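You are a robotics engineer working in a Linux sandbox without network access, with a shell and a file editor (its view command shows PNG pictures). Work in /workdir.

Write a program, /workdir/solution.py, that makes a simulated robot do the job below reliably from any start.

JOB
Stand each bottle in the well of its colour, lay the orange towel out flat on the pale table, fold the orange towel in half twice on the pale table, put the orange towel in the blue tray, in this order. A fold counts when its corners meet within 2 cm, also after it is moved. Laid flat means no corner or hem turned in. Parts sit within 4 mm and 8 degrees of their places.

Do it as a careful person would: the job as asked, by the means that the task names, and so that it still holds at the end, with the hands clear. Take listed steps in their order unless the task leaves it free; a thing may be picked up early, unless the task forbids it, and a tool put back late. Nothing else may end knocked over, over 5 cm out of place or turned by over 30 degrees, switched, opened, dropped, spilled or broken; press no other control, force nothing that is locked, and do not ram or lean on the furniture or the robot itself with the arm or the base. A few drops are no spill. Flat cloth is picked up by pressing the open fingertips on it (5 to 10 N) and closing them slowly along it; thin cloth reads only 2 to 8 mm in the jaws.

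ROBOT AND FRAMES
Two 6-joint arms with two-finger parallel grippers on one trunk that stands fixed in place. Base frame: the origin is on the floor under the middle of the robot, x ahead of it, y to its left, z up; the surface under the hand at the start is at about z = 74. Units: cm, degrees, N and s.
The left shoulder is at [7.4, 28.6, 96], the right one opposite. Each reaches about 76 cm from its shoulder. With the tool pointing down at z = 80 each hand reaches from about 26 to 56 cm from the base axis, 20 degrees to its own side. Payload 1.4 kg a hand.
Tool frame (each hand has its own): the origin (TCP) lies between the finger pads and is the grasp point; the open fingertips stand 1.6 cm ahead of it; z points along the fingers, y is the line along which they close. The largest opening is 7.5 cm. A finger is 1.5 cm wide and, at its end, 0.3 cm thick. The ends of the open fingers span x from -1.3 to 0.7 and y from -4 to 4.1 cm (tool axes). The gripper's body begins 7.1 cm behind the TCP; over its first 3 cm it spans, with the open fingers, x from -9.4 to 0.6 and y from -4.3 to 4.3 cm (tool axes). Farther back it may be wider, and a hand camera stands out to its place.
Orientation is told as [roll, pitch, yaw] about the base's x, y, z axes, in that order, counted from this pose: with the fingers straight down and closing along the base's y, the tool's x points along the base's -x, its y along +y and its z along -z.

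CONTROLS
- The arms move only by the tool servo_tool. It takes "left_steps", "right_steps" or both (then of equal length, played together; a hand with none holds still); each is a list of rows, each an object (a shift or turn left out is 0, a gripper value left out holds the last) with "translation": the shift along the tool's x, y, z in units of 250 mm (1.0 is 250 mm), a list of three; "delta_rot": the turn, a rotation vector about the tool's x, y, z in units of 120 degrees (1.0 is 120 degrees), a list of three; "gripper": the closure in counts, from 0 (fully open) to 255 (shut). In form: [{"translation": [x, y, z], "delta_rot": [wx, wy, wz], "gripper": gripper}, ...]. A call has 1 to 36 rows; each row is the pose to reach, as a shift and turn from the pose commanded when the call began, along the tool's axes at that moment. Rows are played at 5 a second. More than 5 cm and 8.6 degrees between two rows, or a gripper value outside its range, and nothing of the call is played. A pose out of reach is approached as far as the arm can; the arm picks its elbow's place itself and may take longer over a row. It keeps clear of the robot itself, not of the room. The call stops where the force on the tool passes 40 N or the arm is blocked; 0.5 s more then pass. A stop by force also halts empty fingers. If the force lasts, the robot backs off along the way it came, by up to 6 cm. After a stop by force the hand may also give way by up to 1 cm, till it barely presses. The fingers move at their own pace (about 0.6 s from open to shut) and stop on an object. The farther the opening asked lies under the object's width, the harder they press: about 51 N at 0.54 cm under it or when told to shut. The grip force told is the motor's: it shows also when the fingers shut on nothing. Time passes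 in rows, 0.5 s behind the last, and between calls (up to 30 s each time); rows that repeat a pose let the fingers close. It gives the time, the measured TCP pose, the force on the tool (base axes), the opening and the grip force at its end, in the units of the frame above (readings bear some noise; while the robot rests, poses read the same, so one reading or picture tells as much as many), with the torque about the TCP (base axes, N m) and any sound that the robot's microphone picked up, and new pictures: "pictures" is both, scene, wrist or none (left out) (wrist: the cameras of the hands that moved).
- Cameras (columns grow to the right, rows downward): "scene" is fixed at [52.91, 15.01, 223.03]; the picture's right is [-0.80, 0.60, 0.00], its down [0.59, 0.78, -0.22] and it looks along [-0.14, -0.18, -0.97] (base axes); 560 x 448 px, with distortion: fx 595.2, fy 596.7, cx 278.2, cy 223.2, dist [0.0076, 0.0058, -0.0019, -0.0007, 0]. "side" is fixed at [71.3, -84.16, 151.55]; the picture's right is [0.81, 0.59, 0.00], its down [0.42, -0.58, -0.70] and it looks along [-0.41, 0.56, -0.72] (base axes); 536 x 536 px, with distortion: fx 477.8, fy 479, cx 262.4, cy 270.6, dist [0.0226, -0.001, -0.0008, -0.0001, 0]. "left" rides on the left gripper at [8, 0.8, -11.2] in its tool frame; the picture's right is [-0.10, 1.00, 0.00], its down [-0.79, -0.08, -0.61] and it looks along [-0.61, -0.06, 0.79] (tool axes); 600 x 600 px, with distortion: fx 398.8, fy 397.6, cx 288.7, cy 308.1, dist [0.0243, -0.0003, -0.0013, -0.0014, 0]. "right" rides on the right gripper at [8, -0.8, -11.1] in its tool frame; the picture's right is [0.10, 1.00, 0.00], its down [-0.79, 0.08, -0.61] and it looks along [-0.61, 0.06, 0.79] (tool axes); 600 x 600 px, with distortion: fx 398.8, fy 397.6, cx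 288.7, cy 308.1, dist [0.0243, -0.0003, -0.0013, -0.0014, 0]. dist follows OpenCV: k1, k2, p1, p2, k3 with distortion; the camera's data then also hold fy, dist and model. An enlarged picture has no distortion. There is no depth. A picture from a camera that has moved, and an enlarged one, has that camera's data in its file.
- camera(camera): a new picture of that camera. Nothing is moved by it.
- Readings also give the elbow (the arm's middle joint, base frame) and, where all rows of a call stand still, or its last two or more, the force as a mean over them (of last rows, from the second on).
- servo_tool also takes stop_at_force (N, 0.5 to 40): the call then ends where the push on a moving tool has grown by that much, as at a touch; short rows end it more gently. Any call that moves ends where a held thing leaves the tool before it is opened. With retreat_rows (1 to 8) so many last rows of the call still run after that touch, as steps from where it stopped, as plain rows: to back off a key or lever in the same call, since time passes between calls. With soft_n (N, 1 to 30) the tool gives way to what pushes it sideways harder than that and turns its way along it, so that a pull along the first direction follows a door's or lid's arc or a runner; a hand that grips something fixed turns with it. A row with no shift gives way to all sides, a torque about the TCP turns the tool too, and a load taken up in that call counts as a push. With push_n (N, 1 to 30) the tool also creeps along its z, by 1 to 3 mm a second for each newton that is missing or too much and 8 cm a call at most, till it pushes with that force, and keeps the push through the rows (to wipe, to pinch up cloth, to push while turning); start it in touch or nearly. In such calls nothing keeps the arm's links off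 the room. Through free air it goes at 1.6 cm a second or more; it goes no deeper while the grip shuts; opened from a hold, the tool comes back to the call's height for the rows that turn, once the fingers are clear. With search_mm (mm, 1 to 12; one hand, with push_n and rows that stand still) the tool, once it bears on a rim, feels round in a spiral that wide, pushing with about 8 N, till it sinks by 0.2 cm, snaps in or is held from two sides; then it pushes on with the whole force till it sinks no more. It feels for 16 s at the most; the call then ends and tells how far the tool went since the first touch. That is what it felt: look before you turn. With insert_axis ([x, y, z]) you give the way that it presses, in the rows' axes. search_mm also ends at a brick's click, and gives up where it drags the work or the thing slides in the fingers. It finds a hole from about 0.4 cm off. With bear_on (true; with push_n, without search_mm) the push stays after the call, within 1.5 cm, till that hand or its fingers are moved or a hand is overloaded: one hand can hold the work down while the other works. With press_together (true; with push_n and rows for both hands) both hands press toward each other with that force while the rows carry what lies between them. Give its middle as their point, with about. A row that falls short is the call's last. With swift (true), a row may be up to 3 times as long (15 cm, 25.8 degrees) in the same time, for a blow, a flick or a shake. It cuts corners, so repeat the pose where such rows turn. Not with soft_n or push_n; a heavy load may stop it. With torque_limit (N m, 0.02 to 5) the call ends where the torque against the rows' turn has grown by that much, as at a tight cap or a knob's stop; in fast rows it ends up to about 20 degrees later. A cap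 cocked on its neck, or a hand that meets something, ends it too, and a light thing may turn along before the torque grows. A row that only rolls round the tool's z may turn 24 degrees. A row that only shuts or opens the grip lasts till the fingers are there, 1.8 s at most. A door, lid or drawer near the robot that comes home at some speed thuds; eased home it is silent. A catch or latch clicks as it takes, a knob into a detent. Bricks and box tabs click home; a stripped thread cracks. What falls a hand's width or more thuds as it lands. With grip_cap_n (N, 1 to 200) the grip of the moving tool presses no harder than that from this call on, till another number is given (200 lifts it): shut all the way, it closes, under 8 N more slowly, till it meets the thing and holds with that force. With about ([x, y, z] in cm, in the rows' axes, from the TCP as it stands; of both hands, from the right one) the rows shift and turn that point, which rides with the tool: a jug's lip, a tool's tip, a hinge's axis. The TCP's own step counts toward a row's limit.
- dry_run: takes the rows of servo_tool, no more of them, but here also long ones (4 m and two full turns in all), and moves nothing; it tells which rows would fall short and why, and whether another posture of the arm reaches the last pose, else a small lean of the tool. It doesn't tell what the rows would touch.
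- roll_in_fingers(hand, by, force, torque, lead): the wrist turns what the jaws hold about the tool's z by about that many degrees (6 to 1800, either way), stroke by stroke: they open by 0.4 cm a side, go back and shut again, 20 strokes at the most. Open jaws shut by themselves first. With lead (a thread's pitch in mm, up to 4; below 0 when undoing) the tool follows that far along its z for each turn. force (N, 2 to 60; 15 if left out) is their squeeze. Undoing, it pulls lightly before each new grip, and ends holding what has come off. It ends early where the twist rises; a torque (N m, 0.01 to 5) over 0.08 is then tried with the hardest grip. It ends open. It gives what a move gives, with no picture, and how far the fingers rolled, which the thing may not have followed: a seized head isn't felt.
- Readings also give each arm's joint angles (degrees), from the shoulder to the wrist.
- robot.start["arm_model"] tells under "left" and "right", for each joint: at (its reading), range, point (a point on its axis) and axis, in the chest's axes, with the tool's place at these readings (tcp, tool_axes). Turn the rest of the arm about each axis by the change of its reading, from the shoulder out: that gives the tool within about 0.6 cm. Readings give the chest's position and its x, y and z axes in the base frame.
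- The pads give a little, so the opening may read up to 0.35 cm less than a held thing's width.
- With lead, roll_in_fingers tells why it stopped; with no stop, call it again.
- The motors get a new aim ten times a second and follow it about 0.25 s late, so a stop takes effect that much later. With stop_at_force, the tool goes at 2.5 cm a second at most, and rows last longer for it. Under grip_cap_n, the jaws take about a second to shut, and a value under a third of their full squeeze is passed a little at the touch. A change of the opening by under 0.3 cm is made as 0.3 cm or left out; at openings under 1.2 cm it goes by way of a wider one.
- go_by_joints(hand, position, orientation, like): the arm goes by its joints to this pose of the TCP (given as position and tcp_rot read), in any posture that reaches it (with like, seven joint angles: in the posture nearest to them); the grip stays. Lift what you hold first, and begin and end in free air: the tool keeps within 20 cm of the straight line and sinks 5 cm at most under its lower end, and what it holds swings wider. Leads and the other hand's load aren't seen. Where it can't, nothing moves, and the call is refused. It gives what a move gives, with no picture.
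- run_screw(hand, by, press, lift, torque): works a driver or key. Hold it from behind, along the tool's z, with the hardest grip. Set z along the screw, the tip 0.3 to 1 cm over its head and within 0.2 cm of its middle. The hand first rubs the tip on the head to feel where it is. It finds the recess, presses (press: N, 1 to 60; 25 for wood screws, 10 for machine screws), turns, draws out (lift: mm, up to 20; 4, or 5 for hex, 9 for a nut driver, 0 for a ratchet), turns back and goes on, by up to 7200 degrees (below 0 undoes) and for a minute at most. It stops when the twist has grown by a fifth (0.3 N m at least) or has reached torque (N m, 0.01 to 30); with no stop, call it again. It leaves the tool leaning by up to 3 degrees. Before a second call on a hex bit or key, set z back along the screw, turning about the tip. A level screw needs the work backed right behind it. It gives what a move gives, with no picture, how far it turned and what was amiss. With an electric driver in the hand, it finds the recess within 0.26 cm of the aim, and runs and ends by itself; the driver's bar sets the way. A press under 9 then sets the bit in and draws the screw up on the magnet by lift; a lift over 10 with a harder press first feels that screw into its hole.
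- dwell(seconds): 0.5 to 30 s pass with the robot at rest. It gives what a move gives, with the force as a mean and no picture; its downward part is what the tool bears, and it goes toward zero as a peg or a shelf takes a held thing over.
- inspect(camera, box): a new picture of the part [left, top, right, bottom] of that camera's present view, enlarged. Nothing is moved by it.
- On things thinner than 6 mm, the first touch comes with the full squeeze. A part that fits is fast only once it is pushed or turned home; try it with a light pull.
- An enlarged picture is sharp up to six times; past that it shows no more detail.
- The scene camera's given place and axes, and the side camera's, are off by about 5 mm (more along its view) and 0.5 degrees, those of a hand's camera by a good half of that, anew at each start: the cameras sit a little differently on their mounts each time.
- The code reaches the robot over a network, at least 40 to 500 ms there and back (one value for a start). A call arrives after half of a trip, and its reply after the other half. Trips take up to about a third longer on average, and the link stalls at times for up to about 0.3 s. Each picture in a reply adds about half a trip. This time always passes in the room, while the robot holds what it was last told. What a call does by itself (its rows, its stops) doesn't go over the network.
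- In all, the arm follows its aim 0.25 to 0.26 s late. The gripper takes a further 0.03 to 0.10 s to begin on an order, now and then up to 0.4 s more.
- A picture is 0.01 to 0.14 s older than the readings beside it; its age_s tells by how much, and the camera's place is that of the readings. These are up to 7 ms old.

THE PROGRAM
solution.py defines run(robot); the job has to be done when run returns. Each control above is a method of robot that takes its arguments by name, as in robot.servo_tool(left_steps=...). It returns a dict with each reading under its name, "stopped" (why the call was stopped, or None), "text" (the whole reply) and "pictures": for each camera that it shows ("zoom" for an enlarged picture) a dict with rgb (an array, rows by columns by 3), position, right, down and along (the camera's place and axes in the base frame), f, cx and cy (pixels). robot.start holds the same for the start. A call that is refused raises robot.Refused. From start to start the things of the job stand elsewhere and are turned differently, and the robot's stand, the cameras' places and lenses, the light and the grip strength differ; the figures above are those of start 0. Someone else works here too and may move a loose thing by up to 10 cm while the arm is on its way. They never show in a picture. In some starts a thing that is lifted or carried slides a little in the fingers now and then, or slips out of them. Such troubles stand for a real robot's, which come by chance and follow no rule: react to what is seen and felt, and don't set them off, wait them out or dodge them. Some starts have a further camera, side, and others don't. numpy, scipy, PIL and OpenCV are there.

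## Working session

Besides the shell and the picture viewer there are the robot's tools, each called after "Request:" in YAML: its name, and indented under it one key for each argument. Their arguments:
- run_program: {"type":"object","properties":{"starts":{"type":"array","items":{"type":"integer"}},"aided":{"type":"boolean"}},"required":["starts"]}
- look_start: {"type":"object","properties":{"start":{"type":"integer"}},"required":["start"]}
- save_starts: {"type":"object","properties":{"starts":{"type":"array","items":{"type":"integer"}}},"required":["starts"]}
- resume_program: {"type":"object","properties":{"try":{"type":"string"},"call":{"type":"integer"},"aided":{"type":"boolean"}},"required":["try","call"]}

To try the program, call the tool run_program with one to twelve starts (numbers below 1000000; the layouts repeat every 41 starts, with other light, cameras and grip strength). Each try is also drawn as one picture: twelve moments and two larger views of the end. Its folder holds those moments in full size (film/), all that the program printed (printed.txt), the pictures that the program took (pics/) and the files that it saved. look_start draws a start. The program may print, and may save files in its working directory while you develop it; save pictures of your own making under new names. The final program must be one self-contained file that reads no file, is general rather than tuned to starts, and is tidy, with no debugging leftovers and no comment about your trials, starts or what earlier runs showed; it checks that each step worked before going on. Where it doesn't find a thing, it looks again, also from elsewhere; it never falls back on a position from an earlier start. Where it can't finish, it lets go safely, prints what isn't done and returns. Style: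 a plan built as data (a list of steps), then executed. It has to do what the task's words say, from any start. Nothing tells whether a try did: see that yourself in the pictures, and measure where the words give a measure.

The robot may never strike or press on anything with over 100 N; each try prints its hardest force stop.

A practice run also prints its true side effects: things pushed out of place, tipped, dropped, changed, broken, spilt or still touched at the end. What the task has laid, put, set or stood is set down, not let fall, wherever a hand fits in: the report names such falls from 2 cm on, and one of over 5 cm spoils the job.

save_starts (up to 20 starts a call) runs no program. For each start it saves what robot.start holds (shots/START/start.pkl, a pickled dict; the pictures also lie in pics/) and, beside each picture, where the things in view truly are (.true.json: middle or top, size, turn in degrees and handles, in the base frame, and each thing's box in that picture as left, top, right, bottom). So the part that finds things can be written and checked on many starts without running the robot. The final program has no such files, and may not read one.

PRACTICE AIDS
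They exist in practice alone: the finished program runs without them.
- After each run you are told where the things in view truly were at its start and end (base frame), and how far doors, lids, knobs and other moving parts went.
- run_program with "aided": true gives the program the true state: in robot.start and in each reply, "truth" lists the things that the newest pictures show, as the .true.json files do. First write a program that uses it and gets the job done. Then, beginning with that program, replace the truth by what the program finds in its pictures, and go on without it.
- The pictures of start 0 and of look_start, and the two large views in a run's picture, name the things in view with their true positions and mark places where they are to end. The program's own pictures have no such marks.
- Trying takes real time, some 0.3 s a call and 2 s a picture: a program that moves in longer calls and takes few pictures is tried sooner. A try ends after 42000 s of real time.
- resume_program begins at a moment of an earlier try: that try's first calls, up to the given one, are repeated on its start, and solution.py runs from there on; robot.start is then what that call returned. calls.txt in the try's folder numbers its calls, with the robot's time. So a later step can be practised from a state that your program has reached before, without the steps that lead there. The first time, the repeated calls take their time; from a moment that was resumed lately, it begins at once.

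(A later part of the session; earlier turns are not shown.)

View /workdir/viz/a.jpg

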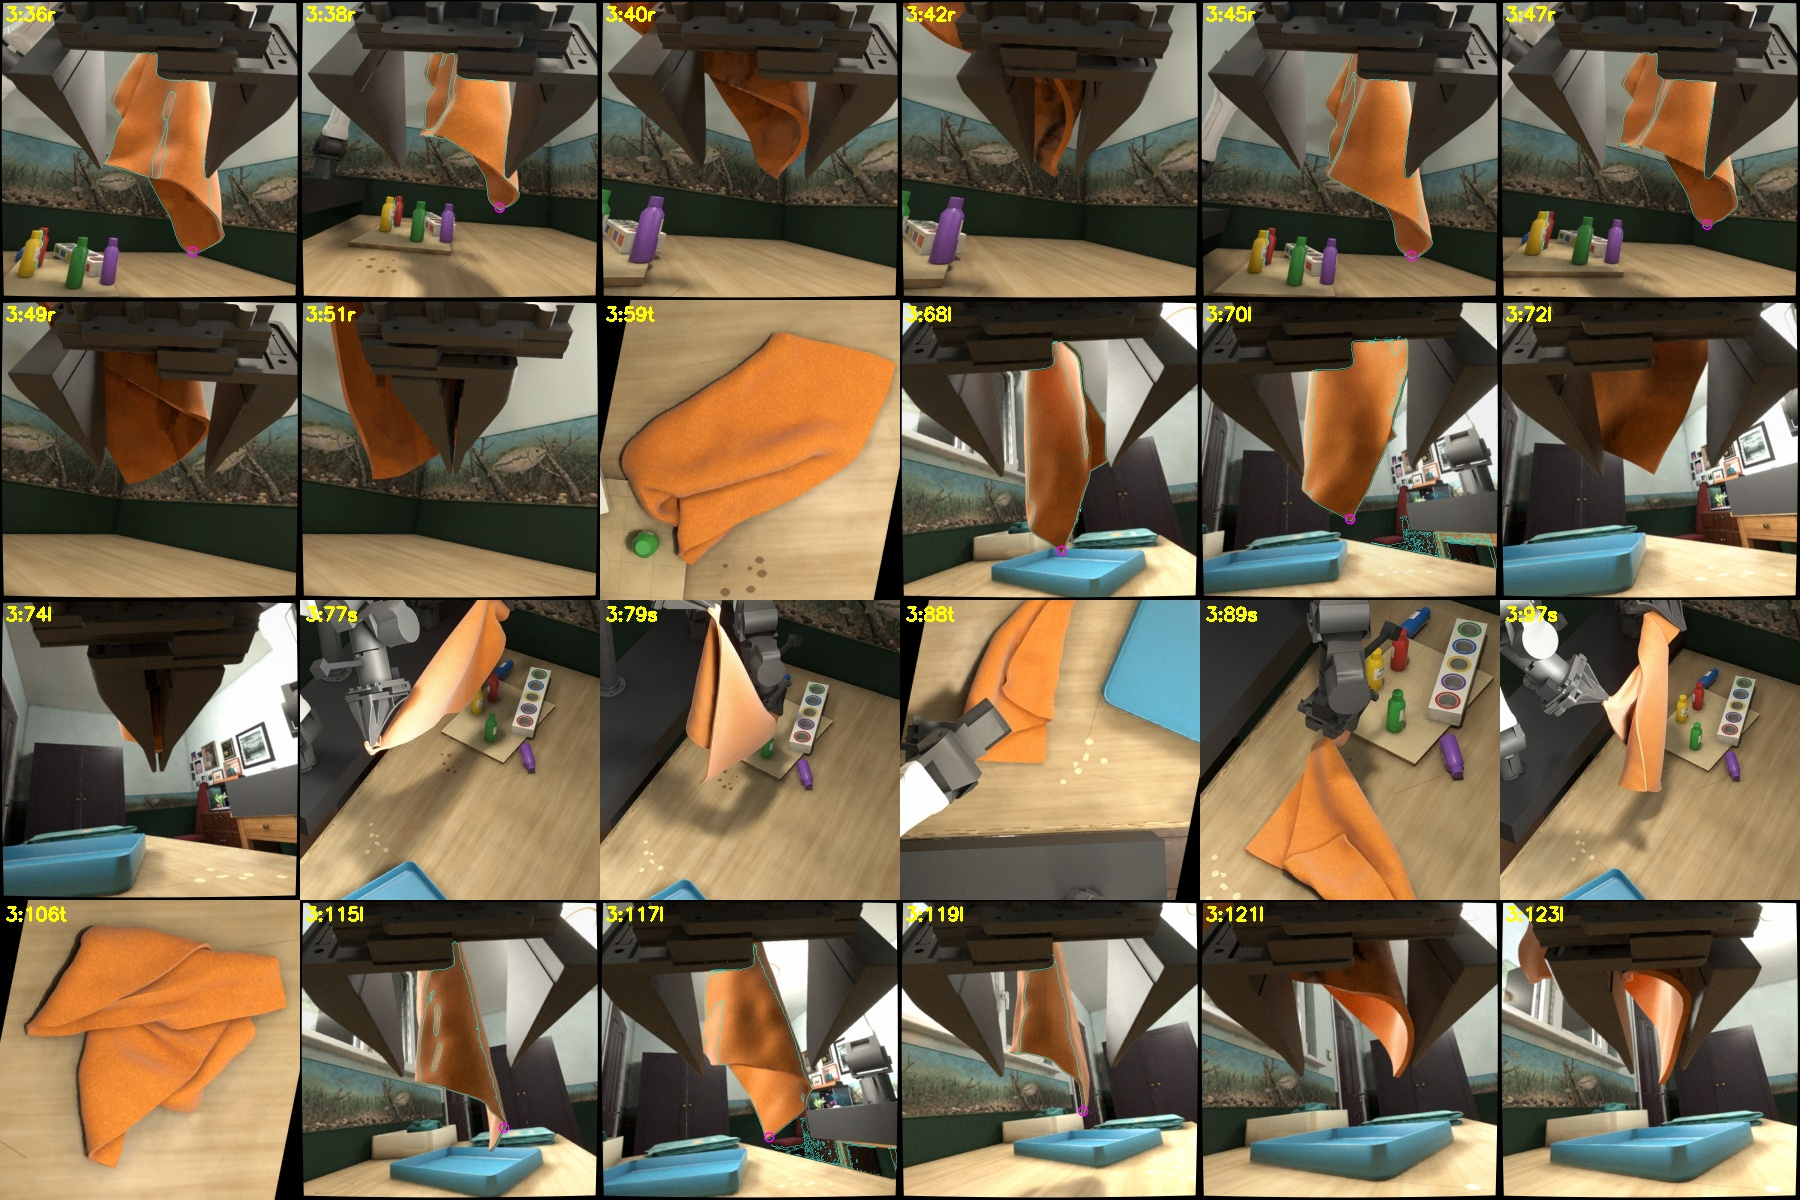

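```bash
cd /workdir && grep -E "^\[(39|41|42|43|48|50|51|52|73|74|122|123|124|137|138|148|149) " runs/060_start3/log.txt | cut -c1-260; grep -n "def set_jaws" -A12 src/p1_base.py; grep -n "    def move" -A62 src/p1_base.py
```

```text
[39 66s]    mv r tip [48.09 -9.48 84.98] err [ 0.14 -0.12 -0.15] 0.25 F [ 2.   0.4 -2.1] w 7.5   
[41 67s]    mv r tip [48.07 -9.5  85.05] err [ 0.1  -0.14 -0.09] 0.12 F [-0.4 -0.2  1. ] w 3.15   
[42 67s] caught 52.15 TRUE [ 31.5 -14.   93.9  47.  -12.   84.6  45.3  -9.8 111.3  38.9 -12.5 136.7] top 136.7 open 0.11 gaps03,12,01,23 [ 7.55  2.78 15.63  6.95]
[43 69s]    mv r tip [ 39.07 -22.9   87.42] err [ 0.04 -0.06 -0.08] 0.47 F [-2.   2.1  0.8] w 7.5   
[43 69s] level pose right [ 41.14 -10.5   91.73] 70.0 72.0 0.49
[48 76s]    mv r tip [ 50.   -10.28  85.54] err [-0.03  0.14  0.04] 0.33 F [ 0.2  0.6 -2.6] w 7.5   
[50 82s]    mv r tip [ 50.11 -10.42  85.51] err [ 0.06 -0.01  0.01] 0.2 F [-0.2  0.5 -0.4] w 0.14   
[51 82s] caught 51.99 TRUE [ 38.5 -12.9  92.9  44.8  -8.4  84.3  45.8  -9.5 111.3  38.9 -12.5 136.7] top 136.7 open 0.11 gaps03,12,01,23 [0.57 1.49 7.74 7.52]
[51 82s]   carry [('l', array([ 39.18, -10.06, 133.  ]), array([-15., -75., -45.])), ('r', array([ 37.36, -36.1 ,  92.31]), array([  0., -30., -30.]))] 2.53
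[51 82s]   carry [('l', array([ 38.45,   8.21, 112.65]), array([-15., -30.,  -0.])), ('r', array([ 35.08, -40.02, 112.65]), array([-15., -45.,   0.]))] 1.02
[52 87s]    mv l tip [ 39.09   7.95 113.12] err [ 0.61 -0.26  0.47] 1.73 F [ 2.2 -3.3  1.6] w 0.24   
[52 87s]    mv r tip [ 35.38 -40.01 112.66] err [ 0.29 -0.    0.01] 0.31 F [0.6 1.6 1.4] w 0.1   
[52 87s] TROUBLE the right hand holds no cloth
[73 137s]    mv l tip [ 39.52 -25.41  84.94] err [0.04 0.03 0.06] 0.21 F [-0.4 -0.5  0.4] w 0.24   
[74 137s] caught 51.89 TRUE [ 32.2 -20.5  95.6  39.8 -23.5  84.7  43.6 -18.1 113.8  38.9 -23.5 137.1] top 137.5 open 0.12 gaps03,12,01,23 [7.34 6.6  8.17 7.16]
[74 137s]   carry [('l', array([40.16,  3.97, 92.38]), array([-15.,  -0.,  -0.])), ('r', array([ 38.34, -22.03, 133.  ]), array([ -0., -75.,  15.]))] 1.95
[74 137s]   carry [('l', array([ 38.45,   8.16, 112.69]), array([-15., -30.,  -0.])), ('r', array([ 35.09, -39.98, 112.69]), array([-30., -30.,  -0.]))] 0.73
[122 243s]    mv l tip [ 37.99 -26.6   84.75] err [-0.01 -0.08  0.03] 0.13 F [ 0.9 -0.5  0. ] w 3.28   
[123 243s] caught 51.91 TRUE [ 38.2 -23.9 136.7  41.4 -30.7 109.6  37.4 -28.9  83.   49.6 -28.2  95.3] top 136.8 open 0.08 gaps03,12,01,23 [12.18  4.39  7.52 12.22]
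[124 245s]    mv l tip [ 33.77 -11.66  86.9 ] err [-0.02 -0.2  -0.04] 0.12 F [ 0.8 -1.5 -1.1] w 7.46   
[124 245s] level pose left [ 39.99 -22.32  91.45] -60.0 72.0 0.0
[137 272s]    mv l tip [ 37.56 -26.22  85.21] err [-0.18 -0.08  0.03] 0.27 F [-0.2 -0.4  0. ] w 3.32   
[138 272s] caught 51.47 TRUE [ 38.2 -24.  136.7  42.2 -31.  109.7  37.3 -28.6  83.   48.8 -27.7  95. ] top 136.8 open 0.09 gaps03,12,01,23 [11.23  5.46  8.06 11.54]
[148 290s]    mv l tip [ 36.67 -27.16  85.92] err [-0.02  0.04 -0.18] 0.35 F [ 0.8  0.8 -0.5] w 3.28   
[149 290s] caught 50.9 TRUE [ 38.2 -24.  136.7  41.2 -30.7 109.6  36.2 -28.7  82.9  48.3 -28.8  95.2] top 136.8 open 0.08 gaps03,12,01,23 [11.18  5.39  7.34 12.1 ]
501:    def set_jaws(self, hands, opening, **options):
502-        return self.move({hand: [self.arms[hand].aim] for hand in hands}, opening=opening,
503-                         **options)
504-
505-    def allows(self, hand, poses):
506-        """Whether the robot's own check finds these poses in reach, one after the other."""
507-        arm = self.arms[hand]
508-        steps = self.steps(hand, [arm.command(pose) for pose in poses])
509-        try:
510-            text = self.call("dry_run", **{hand + "_steps": steps})["text"]
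511-        except Trouble:
512-            return False
513-        dbg("dry run", poses[-1].p, text)  #dbg
449:    def move(self, ways, speed=23.0, opening=None, rest=0, loaded=False, **options):
450-        """Lead hands through their waypoints together; gives the reason if that was cut short.
451-
452-        opening is one width for all rows, or a list of widths for the first rows.
453-        loaded tells that the hands press or pull, and so may rest away from their aim.
454-        """
455-        rows = self.commands(ways, speed)
456-        count = max(len(next(iter(rows.values()))), np.size(opening)) + rest
457-        rows = {hand: poses + poses[-1:] * (count - len(poses)) for hand, poses in rows.items()}
458-        if opening is not None:
459-            opening = np.pad(np.atleast_1d(opening), (0, count), "edge")
460-        for first in range(0, count, 36):
461-            part = slice(first, first + 36)
462-            widths = None if opening is None else opening[part]
463-            steps = {hand + "_steps": self.steps(hand, rows[hand][part], widths) for hand in rows}
464-            reply = self.call("servo_tool", **steps, **options)
465-            stopped = OUT_OF_REACH if OUT_OF_REACH in reply["text"] else reply["stopped"]
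466-            for hand in rows:
467-                arm, goal = self.arms[hand], rows[hand][part][-1]
468-                if norm(arm.read.p - goal.p) > 1.5 and not (stopped or loaded or options):
469-                    self.call("dwell", seconds=0.8)
470-                dbg_move(self, hand, goal, reply, options)  #dbg
471-                missed = (norm(arm.read.p - goal.p) > 0.45
472-                          or norm(turn_vector(goal.R.T @ arm.read.R)) > 1.5)
473-                unturned = norm(turn_vector(goal.R.T @ arm.told.R)) < 1
474-                if stopped or "push_n" in options or missed and not loaded:
475-                    arm.told = Pose(arm.read.p, goal.R if options and unturned else arm.read.R)
476-                else:
477-                    arm.told = goal
478-            if stopped:
479-                return stopped
480-        return None
481-
482-    def travel(self, ways, **options):
483-        """A move that has to run to its end."""
484-        stopped = self.move(ways, **options)
485-        if stopped:
486-            raise Trouble(stopped)
487-
488-    def go(self, hand, *poses, **options):
489-        self.travel({hand: poses}, **options)
490-
491-    def settle(self, hand, goal, tolerance):
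492-        """Make up for what friction and sag leave between a hand and its goal, short of a touch."""
493-        arm = self.arms[hand]
494-        for _ in range(4):
495-            miss, twist = goal.p - arm.pose.p, turn_vector(goal.R @ arm.pose.R.T)
496-            there = norm(miss * [1, 1, 0.5]) < tolerance and norm(twist) < 12 * tolerance
497-            if there or miss[2] < -0.25 and arm.force[2] > 5:
498-                break
499-            self.go(hand, Pose(arm.aim.p + 0.8 * miss, turn_by(0.6 * twist) @ arm.aim.R))
500-
501-    def set_jaws(self, hands, opening, **options):
502-        return self.move({hand: [self.arms[hand].aim] for hand in hands}, opening=opening,
503-                         **options)
504-
505-    def allows(self, hand, poses):
506-        """Whether the robot's own check finds these poses in reach, one after the other."""
507-        arm = self.arms[hand]
508-        steps = self.steps(hand, [arm.command(pose) for pose in poses])
509-        try:
510-            text = self.call("dry_run", **{hand + "_steps": steps})["text"]
511-        except Trouble:
```

```bash
cd /workdir && for s in 7 17 18 19 15; do echo == $s; grep -E "STEP lay the towel out flat [1-5]$|STEP [fpt]|TROUBLE|LAID|span|caught" runs/060_start$s/log.txt | grep -v "out of reach" | cut -c1-170 | sed 's/TRUE.*//' | head -24 | tr '\n' ';'; echo; done; python3 dev/s.py 060_start17,060_start19 6 300 28 200 side scene
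```

```text
== 7
[21 27s] STEP find the bottles' holder 1;[24 32s] STEP find the towel and the tray 1;[26 32s] STEP lay the towel out flat 1;[41 72s] caught 51.34 ;[63 119s] span 17 21.47;[70 135s] LAID shake_out;[73 138s] STEP lay the towel out flat 2;[92 181s] LAID draw_out;[95 186s] STEP fold the towel in half 1;[122 230s] STEP turn the halved towel 1;[131 252s] STEP fold the towel in half again 1;[155 290s] STEP put the towel in the tray 1;
== 17
[21 25s] STEP find the bottles' holder 1;[24 29s] STEP find the towel and the tray 1;[27 36s] STEP lay the towel out flat 1;[41 64s] caught 46.95 ;[63 110s] span 17 25.81;[71 127s] LAID shake_out;[74 132s] STEP lay the towel out flat 2;[77 133s] STEP lay the towel out flat 3;[80 135s] STEP lay the towel out flat 4;[83 137s] STEP lay the towel out flat 5;
== 18
[21 35s] STEP find the bottles' holder 1;[24 42s] STEP find the towel and the tray 1;[27 51s] STEP lay the towel out flat 1;[41 87s] caught 45.5 ;[59 124s] TROUBLE the hanging towel's end cannot be made out;[67 146s] STEP lay the towel out flat 2;[83 185s] caught 33.82 ;[98 214s] caught 47.79 ;[119 267s] span 17 23.31;[127 286s] LAID shake_out;[130 291s] STEP lay the towel out flat 3;[144 327s] caught 52.11 ;[155 347s] caught 50.44 ;[158 355s] TROUBLE stopped in row 8 (right hand): the held thing left the tool; the commanded pose is now the measured one;[165 368s] STEP lay the towel out flat 4;[180 406s] caught 50.8 ;[210 468s] caught 51.63 ;[219 486s] caught 51.25 ;[240 540s] span 17 23.42;[247 557s] LAID shake_out;[250 562s] STEP lay the towel out flat 5;
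== 19
[21 23s] STEP find the bottles' holder 1;[24 26s] STEP find the towel and the tray 1;[27 33s] STEP lay the towel out flat 1;[41 60s] caught 49.55 ;[63 101s] span 17 21.95;[70 116s] LAID shake_out;[73 119s] STEP lay the towel out flat 2;[87 144s] caught 50.59 ;[109 187s] span 17 21.76;[117 203s] LAID shake_out;[120 206s] STEP lay the towel out flat 3;[123 208s] STEP lay the towel out flat 4;[126 209s] STEP lay the towel out flat 5;
== 15
[21 23s] STEP find the bottles' holder 1;[24 28s] STEP find the towel and the tray 1;[26 28s] STEP lay the towel out flat 1;[40 62s] caught 49.56 ;[41 66s] TROUBLE the right hand holds no cloth;[49 82s] STEP lay the towel out flat 2;[64 110s] caught 48.29 ;[86 152s] span 17 18.57;[98 170s] caught 48.59 ;[107 179s] caught 48.3 ;[128 222s] span 17 23.59;[135 237s] LAID shake_out;[138 241s] STEP lay the towel out flat 3;[154 272s] TROUBLE the hanging towel's end cannot be made out;[163 293s] STEP lay the towel out flat 4;[182 333s] caught 37.97 ;[201 364s] caught 40.97 ;[220 400s] caught 40.68 ;[236 421s] TROUBLE the hanging towel's end cannot be made out;[245 440s] STEP lay the towel out flat 5;
73
```

View /workdir/viz/a.jpg

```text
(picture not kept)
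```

```bash
cd /workdir && cat > dev/x7.py <<'EOF'
#!/usr/bin/env python3
# x7.py RUNNO starts cols size : around each 'span' line: side before, side at, top after
import sys,re;sys.path.insert(0,'/workdir/dev')
from s import *
I=[]
for st in sys.argv[2].split(','):
    r=f'{sys.argv[1]}_start{st}';L=open(f'/workdir/runs/{r}/log.txt').read().split('\n');A=items(r,0,9999,['side','scene'])
    for k,l in enumerate(L):
        m=re.match(r'\[(\d+) .*\] span (\S+) (\S+)',l)
        if not m: continue
        n=int(m[1]);print(st,l,[x for x in L[k:k+4] if 'TRUE' in x][:1])
        pick=[a for a in A if a[0]<n][-2:]+[a for a in A if a[0]>=n and a[2]=='side'][:1]+[a for a in A if n<a[0]<n+14 and a[2]=='top'][:1]
        pick+=[(0,np.zeros((9,9,3),np.uint8),'x')]*(4-len(pick))
        I+=[(f'{st}:{a[0]}',a[1]) for a in pick]
montage([i[1] for i in I],int(sys.argv[3]),'/workdir/viz/a.jpg',[i[0] for i in I],int(sys.argv[4]))
EOF
python3 dev/x7.py 060 3,7,12,15,18 8 250 | cut -c1-160
```

```text
3 [96 182s] span 17.31 24.8 ['[97 182s]       TRUE [ 32.3 -30.1 116.9  34.1  -2.3 118.2  40.4 -28.2  94.8  35.7 -12.2  79.2] top 120.9 open 0.13 gaps03,12,01,23
7 [63 119s] span 17 21.47 ['[64 119s]       TRUE [ 40.9  -6.2  74.5  38.5 -33.8  79.1  34.7 -25.9 116.1  33.   -1.  117.6] top 117.8 open 0.12 gaps03,12,01,23 [
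12 [98 193s] span 20.79 26.69 ['[99 193s]       TRUE [ 37.1 -15.9  81.   35.3 -27.3  77.3  35.5 -26.8 112.6  36.    0.  116.7] top 116.7 open 0.11 gaps03,12,01,
15 [86 152s] span 17 18.57 ['[87 152s]       TRUE [ 37.5 -34.6  97.5  30.1 -25.6 102.   34.1  -1.4 117.6  33.3 -21.9 116.8] top 118.9 open 0.18 gaps03,12,01,23 
15 [128 222s] span 17 23.59 ['[129 222s]       TRUE [ 36.9 -12.5  76.   34.6 -14.   89.2  33.6   0.7 117.7  33.4 -23.9 116.7] top 117.7 open 0.1 gaps03,12,01,23
18 [119 267s] span 17 23.31 ['[120 267s]       TRUE [ 33.  -29.5 117.2  33.9  -2.7 117.7  34.8 -24.9  89.   36.2 -21.   76.3] top 119.5 open 0.13 gaps03,12,01,2
18 [240 540s] span 17 23.42 ['[241 540s]       TRUE [ 33.5 -29.5 117.   34.7  -6.8 115.9  31.7  -1.9  75.3  38.9 -29.   74.3] top 117.1 open 0.11 gaps03,12,01,2
```

View /workdir/viz/a.jpg

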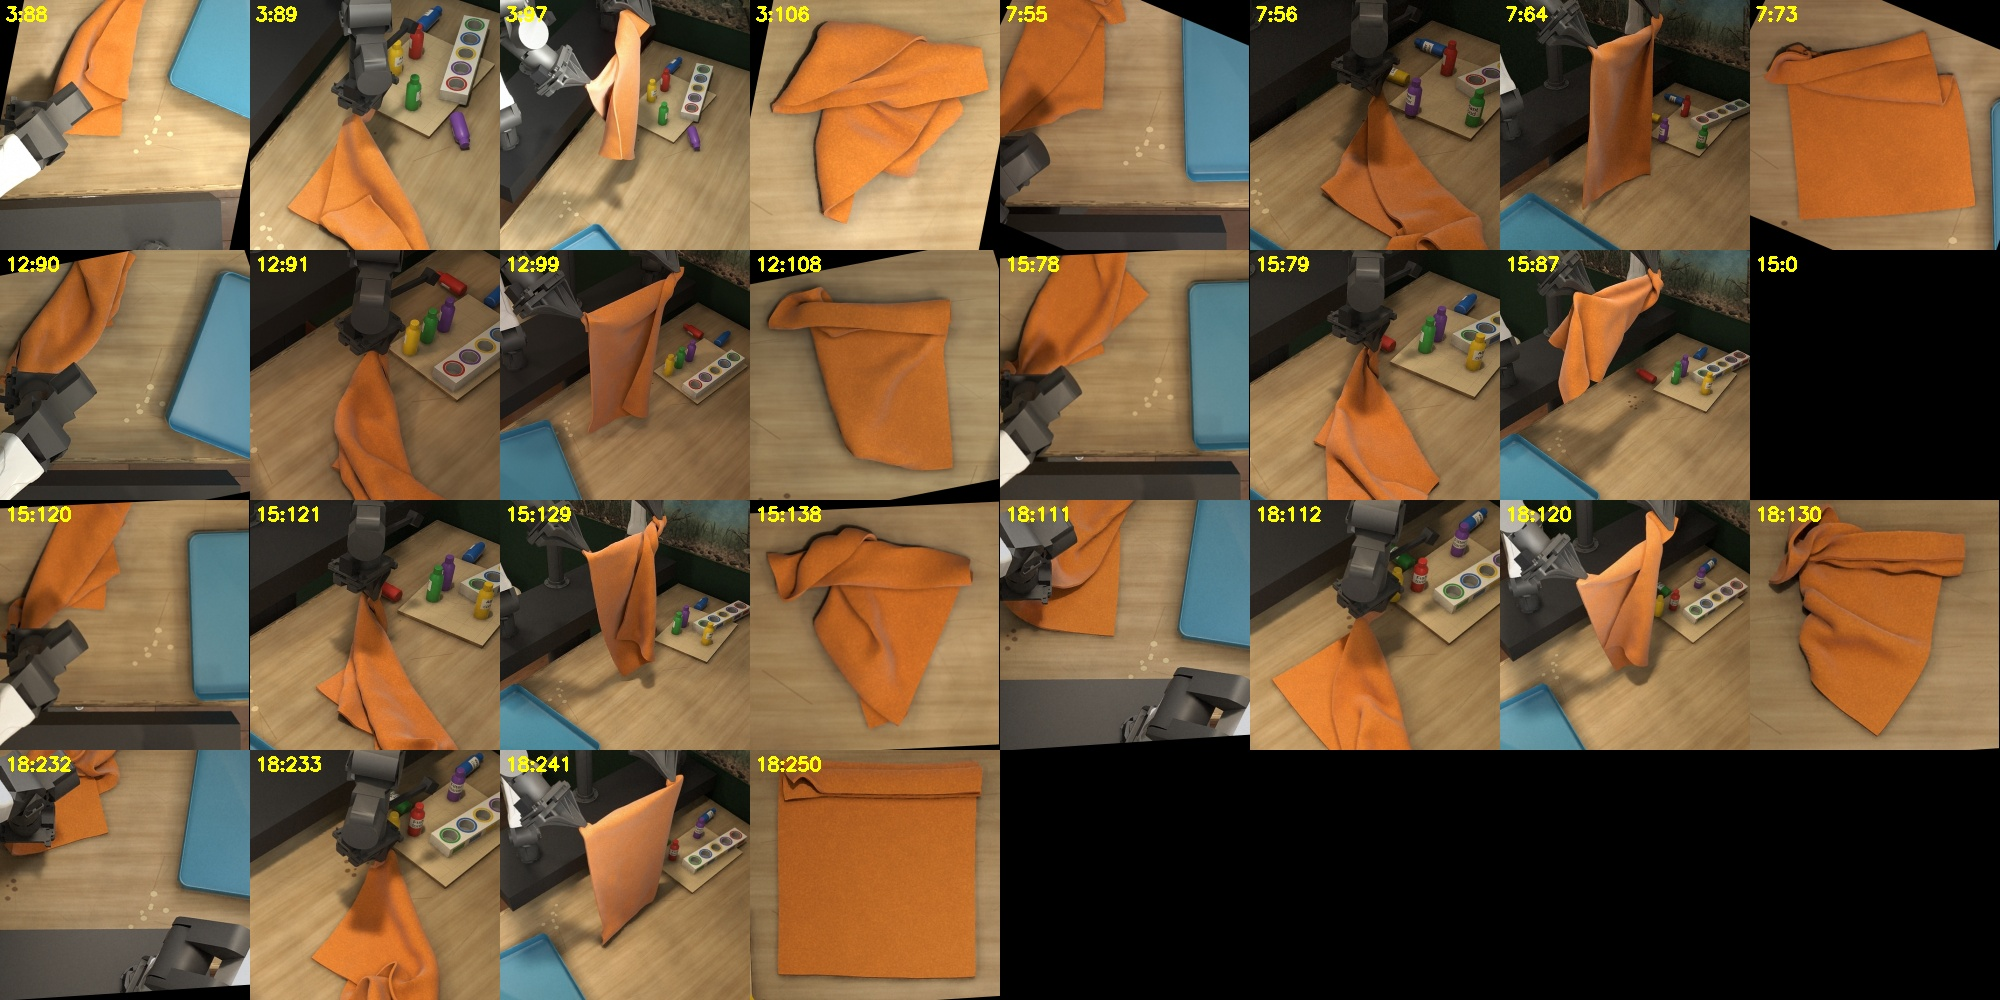

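```bash
cd /workdir && python3 dev/s.py 060_start15 8 240 139 240; grep -E "caught" runs/060_start15/log.txt runs/060_start12/log.txt runs/060_start14/log.txt| cut -c14-150
```

```text
35
t15/log.txt:[40 62s] caught 49.56 TRUE [ 41.   -2.1  85.3  38.9 -10.6  98.3  38.3  -5.  136.8  42.9  -7.1 110.4] top 137.7 open 0.09 gaps
t15/log.txt:[64 110s] caught 48.29 TRUE [ 41.5  -3.1  87.2  32.8  -7.1  98.2  38.3  -4.4 136.9  39.1  -9.3 112.8] top 137.7 open 0.11 gap
t15/log.txt:[98 170s] caught 48.59 TRUE [ 43.4  -4.   86.1  46.1  -1.5  97.8  38.3  -3.8 136.4  42.   -2.1 112.2] top 137.2 open 0.11 gap
t15/log.txt:[107 179s] caught 48.3 TRUE [ 45.2  -3.3  86.1  45.3   0.6  97.7  38.3  -3.8 136.4  43.1  -1.2 112.5] top 137.2 open 0.1 gaps
t15/log.txt:[182 333s] caught 37.97 TRUE [ 33.4 -15.2 111.   48.3 -17.4  97.8  42.  -21.2 105.1  43.5 -19.2 122. ] top 137.0 open 0.16 ga
t15/log.txt:[201 364s] caught 40.97 TRUE [ 23.6  -6.6 136.2  40.5  -5.6 135.8  28.6  -3.5  95.7  31.7  -8.6  96.4] top 143.3 open 0.11 ga
t15/log.txt:[220 400s] caught 40.68 TRUE [ 32.2 -19.7  98.3  29.6 -15.1  95.2  42.1 -16.2 123.5  39.3 -12.7 129.8] top 138.3 open 0.1 gap
t12/log.txt:[52 92s] caught 53.29 TRUE [ 43.6   2.8  83.9  50.9  -8.5  95.   40.7  -8.4 136.2  50.   -3.7 111.4] top 136.6 open 0.12 gaps
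t12/log.txt:[76 145s] caught 52.67 TRUE [ 42.8  -9.2  93.1  37.5 -10.9  84.2  40.9 -12.7 109.8  40.4  -7.9 136.6] top 136.7 open 0.13 gap
t12/log.txt:[152 304s] caught 36.04 TRUE [ 44.8  -1.7 120.8  44.1 -12.  108.1  45.4 -16.3 101.3  50.4  -6.2 114.7] top 137.5 open 0.12 ga
t12/log.txt:[167 336s] caught 45.4 TRUE [ 38.4 -10.9  90.   42.1 -15.5 100.3  39.4 -20.8 137.   39.  -14.2 111.5] top 138.2 open 0.1 gaps
t12/log.txt:[207 422s] caught 46.83 TRUE [ 40.8 -16.9 136.9  37.3 -17.3 113.6  34.3 -28.3  89.2  35.2 -21.  100.7] top 138.2 open 0.1 gap
t12/log.txt:[216 436s] caught 46.05 TRUE [ 40.8 -16.9 136.9  37.3 -17.5 113.6  34.6 -30.2  89.2  36.9 -22.4  98.7] top 138.2 open 0.11 ga
t12/log.txt:[225 453s] caught 44.98 TRUE [ 40.8 -17.  136.9  37.3 -18.  113.5  34.3 -28.9  88.9  35.4 -22.7  99. ] top 138.2 open 0.1 gap
t14/log.txt:[73 128s] caught 36.54 TRUE [ 41.9 -13.4 104.7  40.9 -10.6  98.2  42.7  -2.6 119.   40.5  -9.3 132.4] top 136.8 open 0.11 gap
t14/log.txt:[89 153s] caught 47.6 TRUE [ 45.2 -14.  111.6  38.6 -21.5 137.1  37.8 -21.  100.8  37.9 -13.6  88. ] top 137.9 open 0.13 gaps
t14/log.txt:[98 164s] caught 47.55 TRUE [ 45.4 -13.9 111.6  38.6 -21.5 137.1  39.1 -22.  101.3  40.2  -9.   88. ] top 137.9 open 0.12 gap
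t14/log.txt:[128 213s] caught 43.19 TRUE [ 37.5 -16.9  98.5  36.4 -19.3  95.4  40.3 -10.2 125.7  42.1  -6.2 135.3] top 139.0 open 0.12 ga
t14/log.txt:[162 286s] caught 39.51 TRUE [ 45.6  -9.2 100.8  50.6  -8.8  96.5  42.4  -2.8 120.5  38.8 -11.5 131.2] top 137.4 open 0.11 ga
t14/log.txt:[193 352s] caught 43.18 TRUE [ 40.  -12.1  92.8  34.6  -9.9 105.7  44.9  -3.4 134.6  43.3  -3.6 107.4] top 137.4 open 0.1 gap
t14/log.txt:[234 429s] caught 36.48 TRUE [ 51.9  -9.8 100.2  48.6 -10.5 104.3  37.6 -12.  124.5  44.5 -14.4 118.6] top 137.4 open 0.12 ga
```

View /workdir/viz/a.jpg

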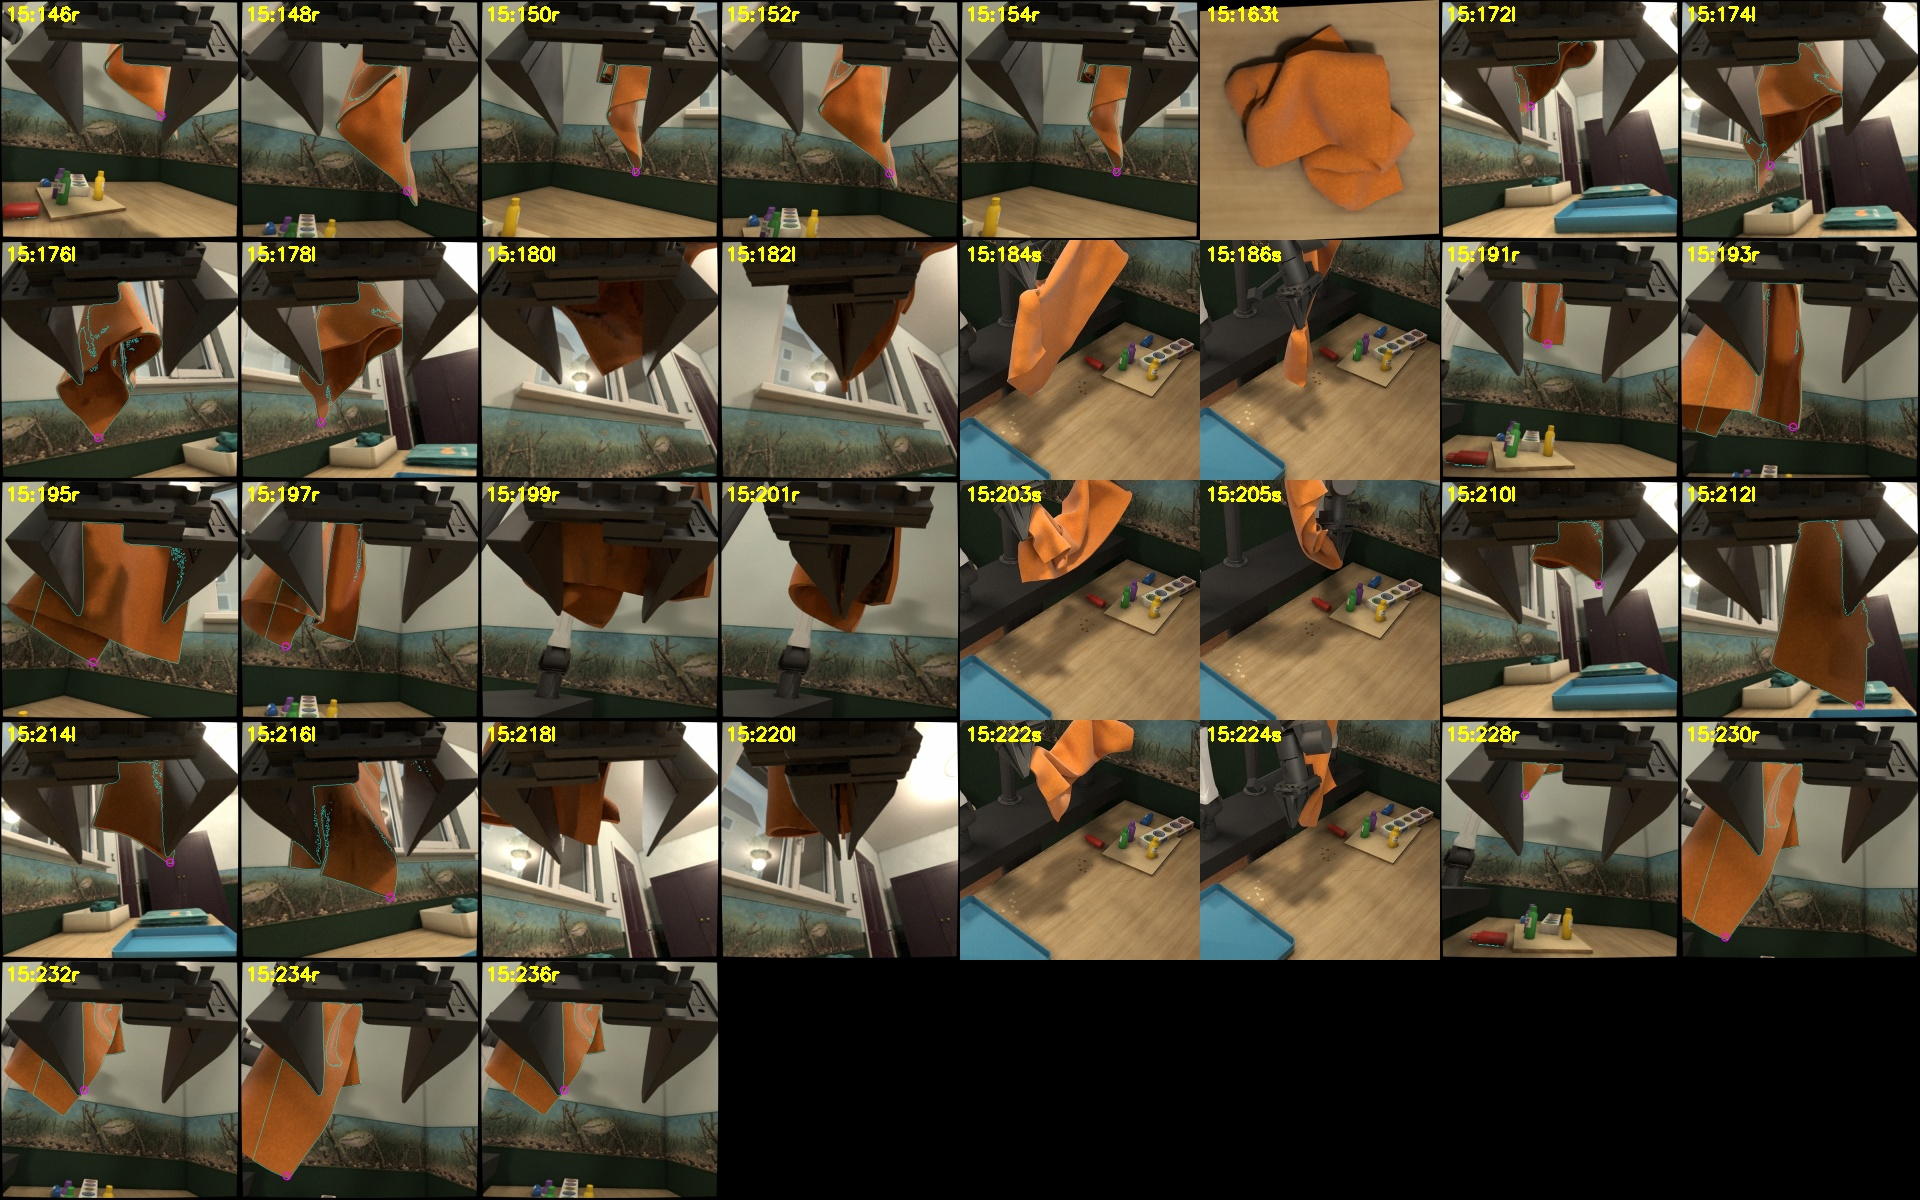

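```bash
cd /workdir && cat src/p2_reach.py | head -100; grep -n "def attitude" -A8 src/p1_base.py; grep -n "RANGE\|LIMIT" src/p1_base.py | head; grep -n "def coloured" -B14 -A12 src/p*.py | cut -c1-150
```

```text
# ---------------------------------------------------------------- reaching past things

Box = namedtuple("Box", "pose half rounding")


def ball(centre, radius):
    return Box(Pose(centre, np.eye(3)), np.zeros(3), radius)


def box_distance(box, points):
    over = np.abs(local(box.pose, points)) - box.half
    return norm(np.maximum(over, 0)) + np.minimum(over.max(-1), 0) - box.rounding


# The plate that bears the arms, the mast between them, and the unseen corner behind the left one.
OWN_BODY = [Box(frame([0, 0, 82.5], 0), np.array([16.7, 60, 3.7]), 0),
            Box(frame([-6, 0, 125], 0), np.array([4, 3, 40]), 2),
            Box(frame([-20, 46, 120], 0), np.array([20, 6, 30]), 0)]
ARM_RADIUS = 4.6
# Distance from the fingertip, and the finger's breadth and thickness there.
FINGER_SHAPE = [(0.15, 1.5, 0.3), (1, 1.9, 0.45), (2, 2.4, 0.7), (3, 3.5, 1), (4, 4.8, 1.4),
                (5.5, 7, 2.2)]
# Balls (x, y, z, radius) for the gripper's body, its motor, the wrist and the camera.
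HAND_BULK = ([(x, y, -7.4, 1.5) for x in (-0.8, -4.4, -8) for y in (-3.1, 0, 3.1)]
             + [(-4.4, 0, -11.5, 3.3), (*WRIST, 3.5), (4, 0, -11.5, 1.5), (8.9, 0, -12.3, 2.3)])
# A few large balls for the room that the hands leave each other.
HAND_ROOM = [(0, 0, -1, 3.5), (-4.8, 0, -7.5, 8.3), (*WRIST, 4), (8.9, 0, -12.3, 4.2)]


def hand_balls(opening=None):
    """Balls that stand for a hand; without an opening, for shut fingers and only coarsely."""
    if opening is None:
        return [(0, 0, 0.6, 1), (-1, 0, -3, 2.2)] + HAND_BULK
    return [(0.7 - thick / 2 - share * (broad - thick), side * (opening + thick) / 2,
             FINGERTIP[2] - back, thick / 2) for back, broad, thick in FINGER_SHAPE
            for share in (0, 0.5, 1) for side in (-1, 1)] + HAND_BULK


def arm_balls(hand, poses, balls):
    """Centres and radii of a hand's balls in these poses, and of seven more for the forearm."""
    balls = np.array(balls, float)
    elbow, end, motor, _ = skeleton(hand, inverse(hand, poses))
    centres = poses.p[..., None, :] + balls[:, :3] @ np.swapaxes(poses.R, -1, -2)
    return (np.concatenate([centres, motor[..., None, :], np.linspace(end, elbow, 6, axis=-2)], -2),
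            np.r_[balls[:, 3], [3.8] * 7])


def clearance(hand, poses, obstacles, opening=None, other=None):
    """For each pose, the least gap to the table, the obstacles, the robot and the other hand."""
    centres, radii = arm_balls(hand, poses, hand_balls(opening))
    gaps = [box_distance(box, centres) - radii for box in OWN_BODY + obstacles]
    gaps.append((centres[..., 2] - TABLE_Z - radii)[..., -7 - len(HAND_BULK):])
    near = centres[..., :-7, :] - shoulder(hand)
    for link in (centres[..., -1:, :] - shoulder(hand), -10 * UP):
        share = np.clip((near * link).sum(-1) / (link * link).sum(-1), 0, 1)
        gaps.append(norm(near - share[..., None] * link) - ARM_RADIUS - radii[:-7])
    if other is not None:
        centres, radii = arm_balls(hand, poses, HAND_ROOM)
        others, sizes = arm_balls(opposite(hand), other, HAND_ROOM)
        gaps.append((norm(centres[..., None, :] - others) - sizes).min(-1) - radii)
    return np.min([gap.min(-1) for gap in gaps], axis=0)


def opposite(hand):
    return "right" if hand == "left" else "left"


def tightness(gap):
    return np.where(gap > 0.15, 5 * np.clip(1 - gap / 2.5, 0, 1) ** 2, np.inf)


def awkwardness(rig, hand, poses, obstacles, opening=None, other=None):
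    """A cost for each pose that rises near obstacles and the joints' ends, to infinity."""
    slack = rig.arms[hand].slack(poses)
    cost = np.where(slack > 1.5, 4 * np.clip(1 - slack / 14, 0, 1) ** 2, np.inf)
    fit = np.isfinite(cost)
    if fit.any():
        cost[fit] += tightness(clearance(hand, chosen(poses, fit), obstacles, opening, other))
    return cost


def swing(hand, a, b, count):
    """Waypoints from pose a to pose b, with all joints turning evenly."""
    return [forward(hand, q)
            for q in np.linspace(inverse(hand, a), inverse(hand, b), count + 1)[1:]]


def route(rig, hand, goal, obstacles):
    """Six waypoints that take a raised hand to a raised goal, clear of the obstacles."""
    arm = rig.arms[hand]
    straight = arm.between(arm.aim, goal, np.arange(1, 7) / 6)
    ends = inverse(hand, stacked([arm.aim, goal]))
    ways = [swing(hand, arm.aim, goal, 6), [chosen(straight, k) for k in range(6)]]
    for facing in (-20 * HANDS[hand], ends[:, 0].mean()):
        ahead = forward(hand, [facing, 12, 96, 62, 0, ends[:, 5].mean()])
        ways.append(swing(hand, arm.aim, ahead, 3) + swing(hand, ahead, goal, 3))

    def risk(way):
        poses = stacked([pose for a, b in zip([arm.aim] + way, way) for pose in swing(hand, a, b, 2)])
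        room = np.minimum(clearance(hand, poses, obstacles, arm.opening),
79:def attitude(yaw, lean=0.0, side=0.0):
80-    """Axes of a tool turned by yaw, whose fingers lean toward yaw and to the left of that."""
81-    yaw, lean, side = np.broadcast_arrays(yaw, lean, side)
82-    return (turn_by(yaw[..., None] * UP) @ turn_by(np.stack([side, -lean, 0 * yaw], -1))
83-            @ FINGERS_DOWN)
84-
85-
86-def yaw_of(R):
87-    M = R @ FINGERS_DOWN
26:JOINT_RANGE = np.array([[-140, 140], [-88, 118], [20, 175], [-88, 88], [-88, 88], [-118, 118]])
178:    return np.minimum(np.minimum(q - JOINT_RANGE[:, 0], JOINT_RANGE[:, 1] - q).min(-1),
229:        bend = max(0, JOINT_RANGE[2, 0] - q[2], (q[3] - q[2] - WRIST_OVER_ELBOW) / 1.5)
231:        return forward(self.hand, np.clip(q, *(JOINT_RANGE + [0.3, -0.3]).T))
src/p4_see.py-15-BOARD_Z = TABLE_Z + BOARD_SIZE[2]
src/p4_see.py-16-WELLS = np.outer(np.arange(-2, 3), [4.8, 0, 0])
src/p4_see.py-17-RING_RADIUS, WELL_DEPTH = 1.91, 2.3
src/p4_see.py-18-TRAY = np.vstack([corner + circle(2.2, z) for corner in rectangle(*TRAY_SIZE[:2] - 4.4)
src/p4_see.py-19-                  for z in (2.0, TRAY_SIZE[2])])
src/p4_see.py-20-
src/p4_see.py-21-# The pose of the holder's top face, and the place on it of each colour's well.
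src/p4_see.py-22-Holder = namedtuple("Holder", "pose wells")
src/p4_see.py-23-
src/p4_see.py-24-
src/p4_see.py-25-def tint(view):
src/p4_see.py-26-    return -np.diff(np.log(blurred(view.rgb, 0.7) * view.balance + 8), axis=-1) - [0.04, 0.08]
src/p4_see.py-27-
src/p4_see.py-28-
src/p4_see.py:29:def coloured(view, colour):
src/p4_see.py-30-    hue, tolerance, least = HUES[colour]
src/p4_see.py-31-    tints = tint(view)
src/p4_see.py-32-    return (abs(wrapped(bearing(tints) - hue)) < tolerance) & (norm(tints) > least)
src/p4_see.py-33-
src/p4_see.py-34-
src/p4_see.py-35-def mask_from_above(view, mask, grid, z=TABLE_Z):
src/p4_see.py-36-    return view.from_above(mask.astype(np.float32), grid, z) > 0.5
src/p4_see.py-37-
src/p4_see.py-38-
src/p4_see.py-39-def broad_patches(view, colour):
src/p4_see.py-40-    """Where a scene view shows more of a colour than a bottle has, with a margin."""
src/p4_see.py-41-    broad = morph(mask_from_above(view, coloured(view, colour), TABLE), cv2.MORPH_ERODE, 9)
```

```bash
cd /workdir && cat > /tmp/q.py <<'EOF'
import sys,os;sys.path.insert(0,'/workdir/dev');os.chdir('/tmp')
from fake import *
from sol import *
import fake
rig=Rig([c for c in vars(fake).values() if isinstance(c,type) and hasattr(c,'servo_tool')][0](0))
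yaw,lean,roll=combinations(range(-180,180,15),range(30,151,15),range(-180,180,30))
R=attitude(yaw,lean)@turn_by(roll[:,None]*UP)
for hand,p in (('right',[41,-9]),('right',[35,-9]),('right',[47,-15]),('left',[40,-22]),('left',[40,-5])):
  for z in (85,95,105):
    P=Pose(np.tile(np.r_[p,z],(len(R),1)).astype(float),R)
    c=awkwardness(rig,hand,P,[PLATE_BERTH],7.5)
    top=np.max([R[:,2]@v for v in ([-9.4,0,-7.1],[0.6,0,-7.1])],0)
    ok=np.isfinite(c)&(c<2)&(abs(R[:,2,1])<0.55)
    k=np.flatnonzero(ok);k=k[np.argsort(top[k])][:6]
    print(hand,p,z,(top[ok]<2).sum(),[(int(yaw[i]),int(lean[i]),int(roll[i]),round(top[i],1).item()) for i in k])
for hand,p in (('left',[41,-9]),('left',[36,-5]),('right',[40,-22]),('right',[40,-5])):
  for z in (137,147,155,160):
    P=tip_pose(np.tile(np.r_[p,z],(len(R),1)).astype(float),R)
    c=awkwardness(rig,hand,P,[PLATE_BERTH]);ok=c<2
    print('top',hand,p,z,ok.sum(),lean[ok].min(initial=999))
EOF
python3 /tmp/q.py
```

```text
right [41, -9] 85 0 [(-45, 75, 150, 2.3), (-45, 75, -150, 2.3), (90, 75, 150, 2.3), (-30, 75, -150, 2.3), (105, 75, 150, 2.3), (105, 75, -150, 2.3)]
right [41, -9] 95 0 [(-45, 75, 150, 2.3), (-30, 75, -150, 2.3), (105, 75, 150, 2.3), (105, 75, -150, 2.3), (90, 75, 150, 2.3), (90, 75, -180, 2.4)]
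right [41, -9] 105 0 [(-30, 75, -150, 2.3), (90, 75, 150, 2.3), (90, 75, -180, 2.4), (-30, 75, -180, 2.4), (75, 60, 150, 4.0), (90, 60, 150, 4.0)]
right [35, -9] 85 0 [(-45, 75, -150, 2.3), (105, 75, 150, 2.3), (120, 75, -150, 2.3), (90, 75, 150, 2.3), (105, 75, -150, 2.3), (105, 75, -180, 2.4)]
right [35, -9] 95 0 [(-30, 75, -150, 2.3), (-30, 75, 150, 2.3), (90, 75, 150, 2.3), (-15, 75, -150, 2.3), (105, 75, -150, 2.3), (105, 75, 150, 2.3)]
right [35, -9] 105 0 [(-30, 75, 150, 2.3), (-30, 75, -150, 2.3), (-15, 75, -150, 2.3), (105, 75, -150, 2.3), (90, 75, 150, 2.3), (105, 75, -180, 2.4)]
right [47, -15] 85 0 [(-60, 75, 150, 2.3), (-45, 75, -150, 2.3), (-30, 75, -150, 2.3), (90, 75, 150, 2.3), (90, 75, -150, 2.3), (75, 75, 150, 2.3)]
right [47, -15] 95 0 [(-30, 75, -150, 2.3), (-45, 75, -150, 2.3), (90, 75, 150, 2.3), (90, 75, -150, 2.3), (75, 75, 150, 2.3), (90, 75, -180, 2.4)]
right [47, -15] 105 0 [(-45, 75, -150, 2.3), (-30, 75, -150, 2.3), (90, 75, -150, 2.3), (75, 75, 150, 2.3), (90, 75, 150, 2.3), (90, 75, -180, 2.4)]
left [40, -22] 85 0 [(-105, 60, -150, 4.0), (-105, 45, -150, 5.4), (-15, 45, 150, 5.4), (-75, 30, 90, 6.1), (-45, 30, 90, 6.1), (-45, 30, -90, 6.1)]
left [40, -22] 95 0 [(0, 75, 150, 2.3), (-105, 60, -150, 4.0), (-15, 45, 150, 5.4), (-105, 105, -30, 6.0), (-60, 105, 30, 6.0), (-60, 105, -30, 6.0)]
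left [40, -22] 105 0 [(0, 75, 150, 2.3), (-105, 105, 30, 6.0), (-90, 105, -30, 6.0), (-105, 105, -30, 6.0), (-60, 105, 30, 6.0), (-60, 105, -30, 6.0)]
left [40, -5] 85 0 [(-120, 75, 150, 2.3), (-120, 75, -150, 2.3), (-105, 75, -150, 2.3), (15, 75, 150, 2.3), (30, 75, -150, 2.3), (30, 75, -180, 2.4)]
left [40, -5] 95 0 [(-120, 75, 150, 2.3), (-105, 75, -150, 2.3), (15, 75, 150, 2.3), (30, 75, -150, 2.3), (-120, 75, -180, 2.4), (-120, 60, 150, 4.0)]
left [40, -5] 105 0 [(-105, 75, -150, 2.3), (15, 75, 150, 2.3), (-90, 60, -150, 4.0), (-105, 60, -150, 4.0), (15, 60, 150, 4.0), (0, 60, 150, 4.0)]
top left [41, -9] 137 216 90.0
top left [41, -9] 147 167 105.0
top left [41, -9] 155 0 999.0
top left [41, -9] 160 0 999.0
top left [36, -5] 137 209 75.0
top left [36, -5] 147 231 105.0
top left [36, -5] 155 112 120.0
top left [36, -5] 160 0 999.0
top right [40, -22] 137 205 75.0
top right [40, -22] 147 224 105.0
top right [40, -22] 155 206 105.0
top right [40, -22] 160 138 120.0
top right [40, -5] 137 217 75.0
top right [40, -5] 147 231 105.0
top right [40, -5] 155 157 120.0
top right [40, -5] 160 57 135.0
```

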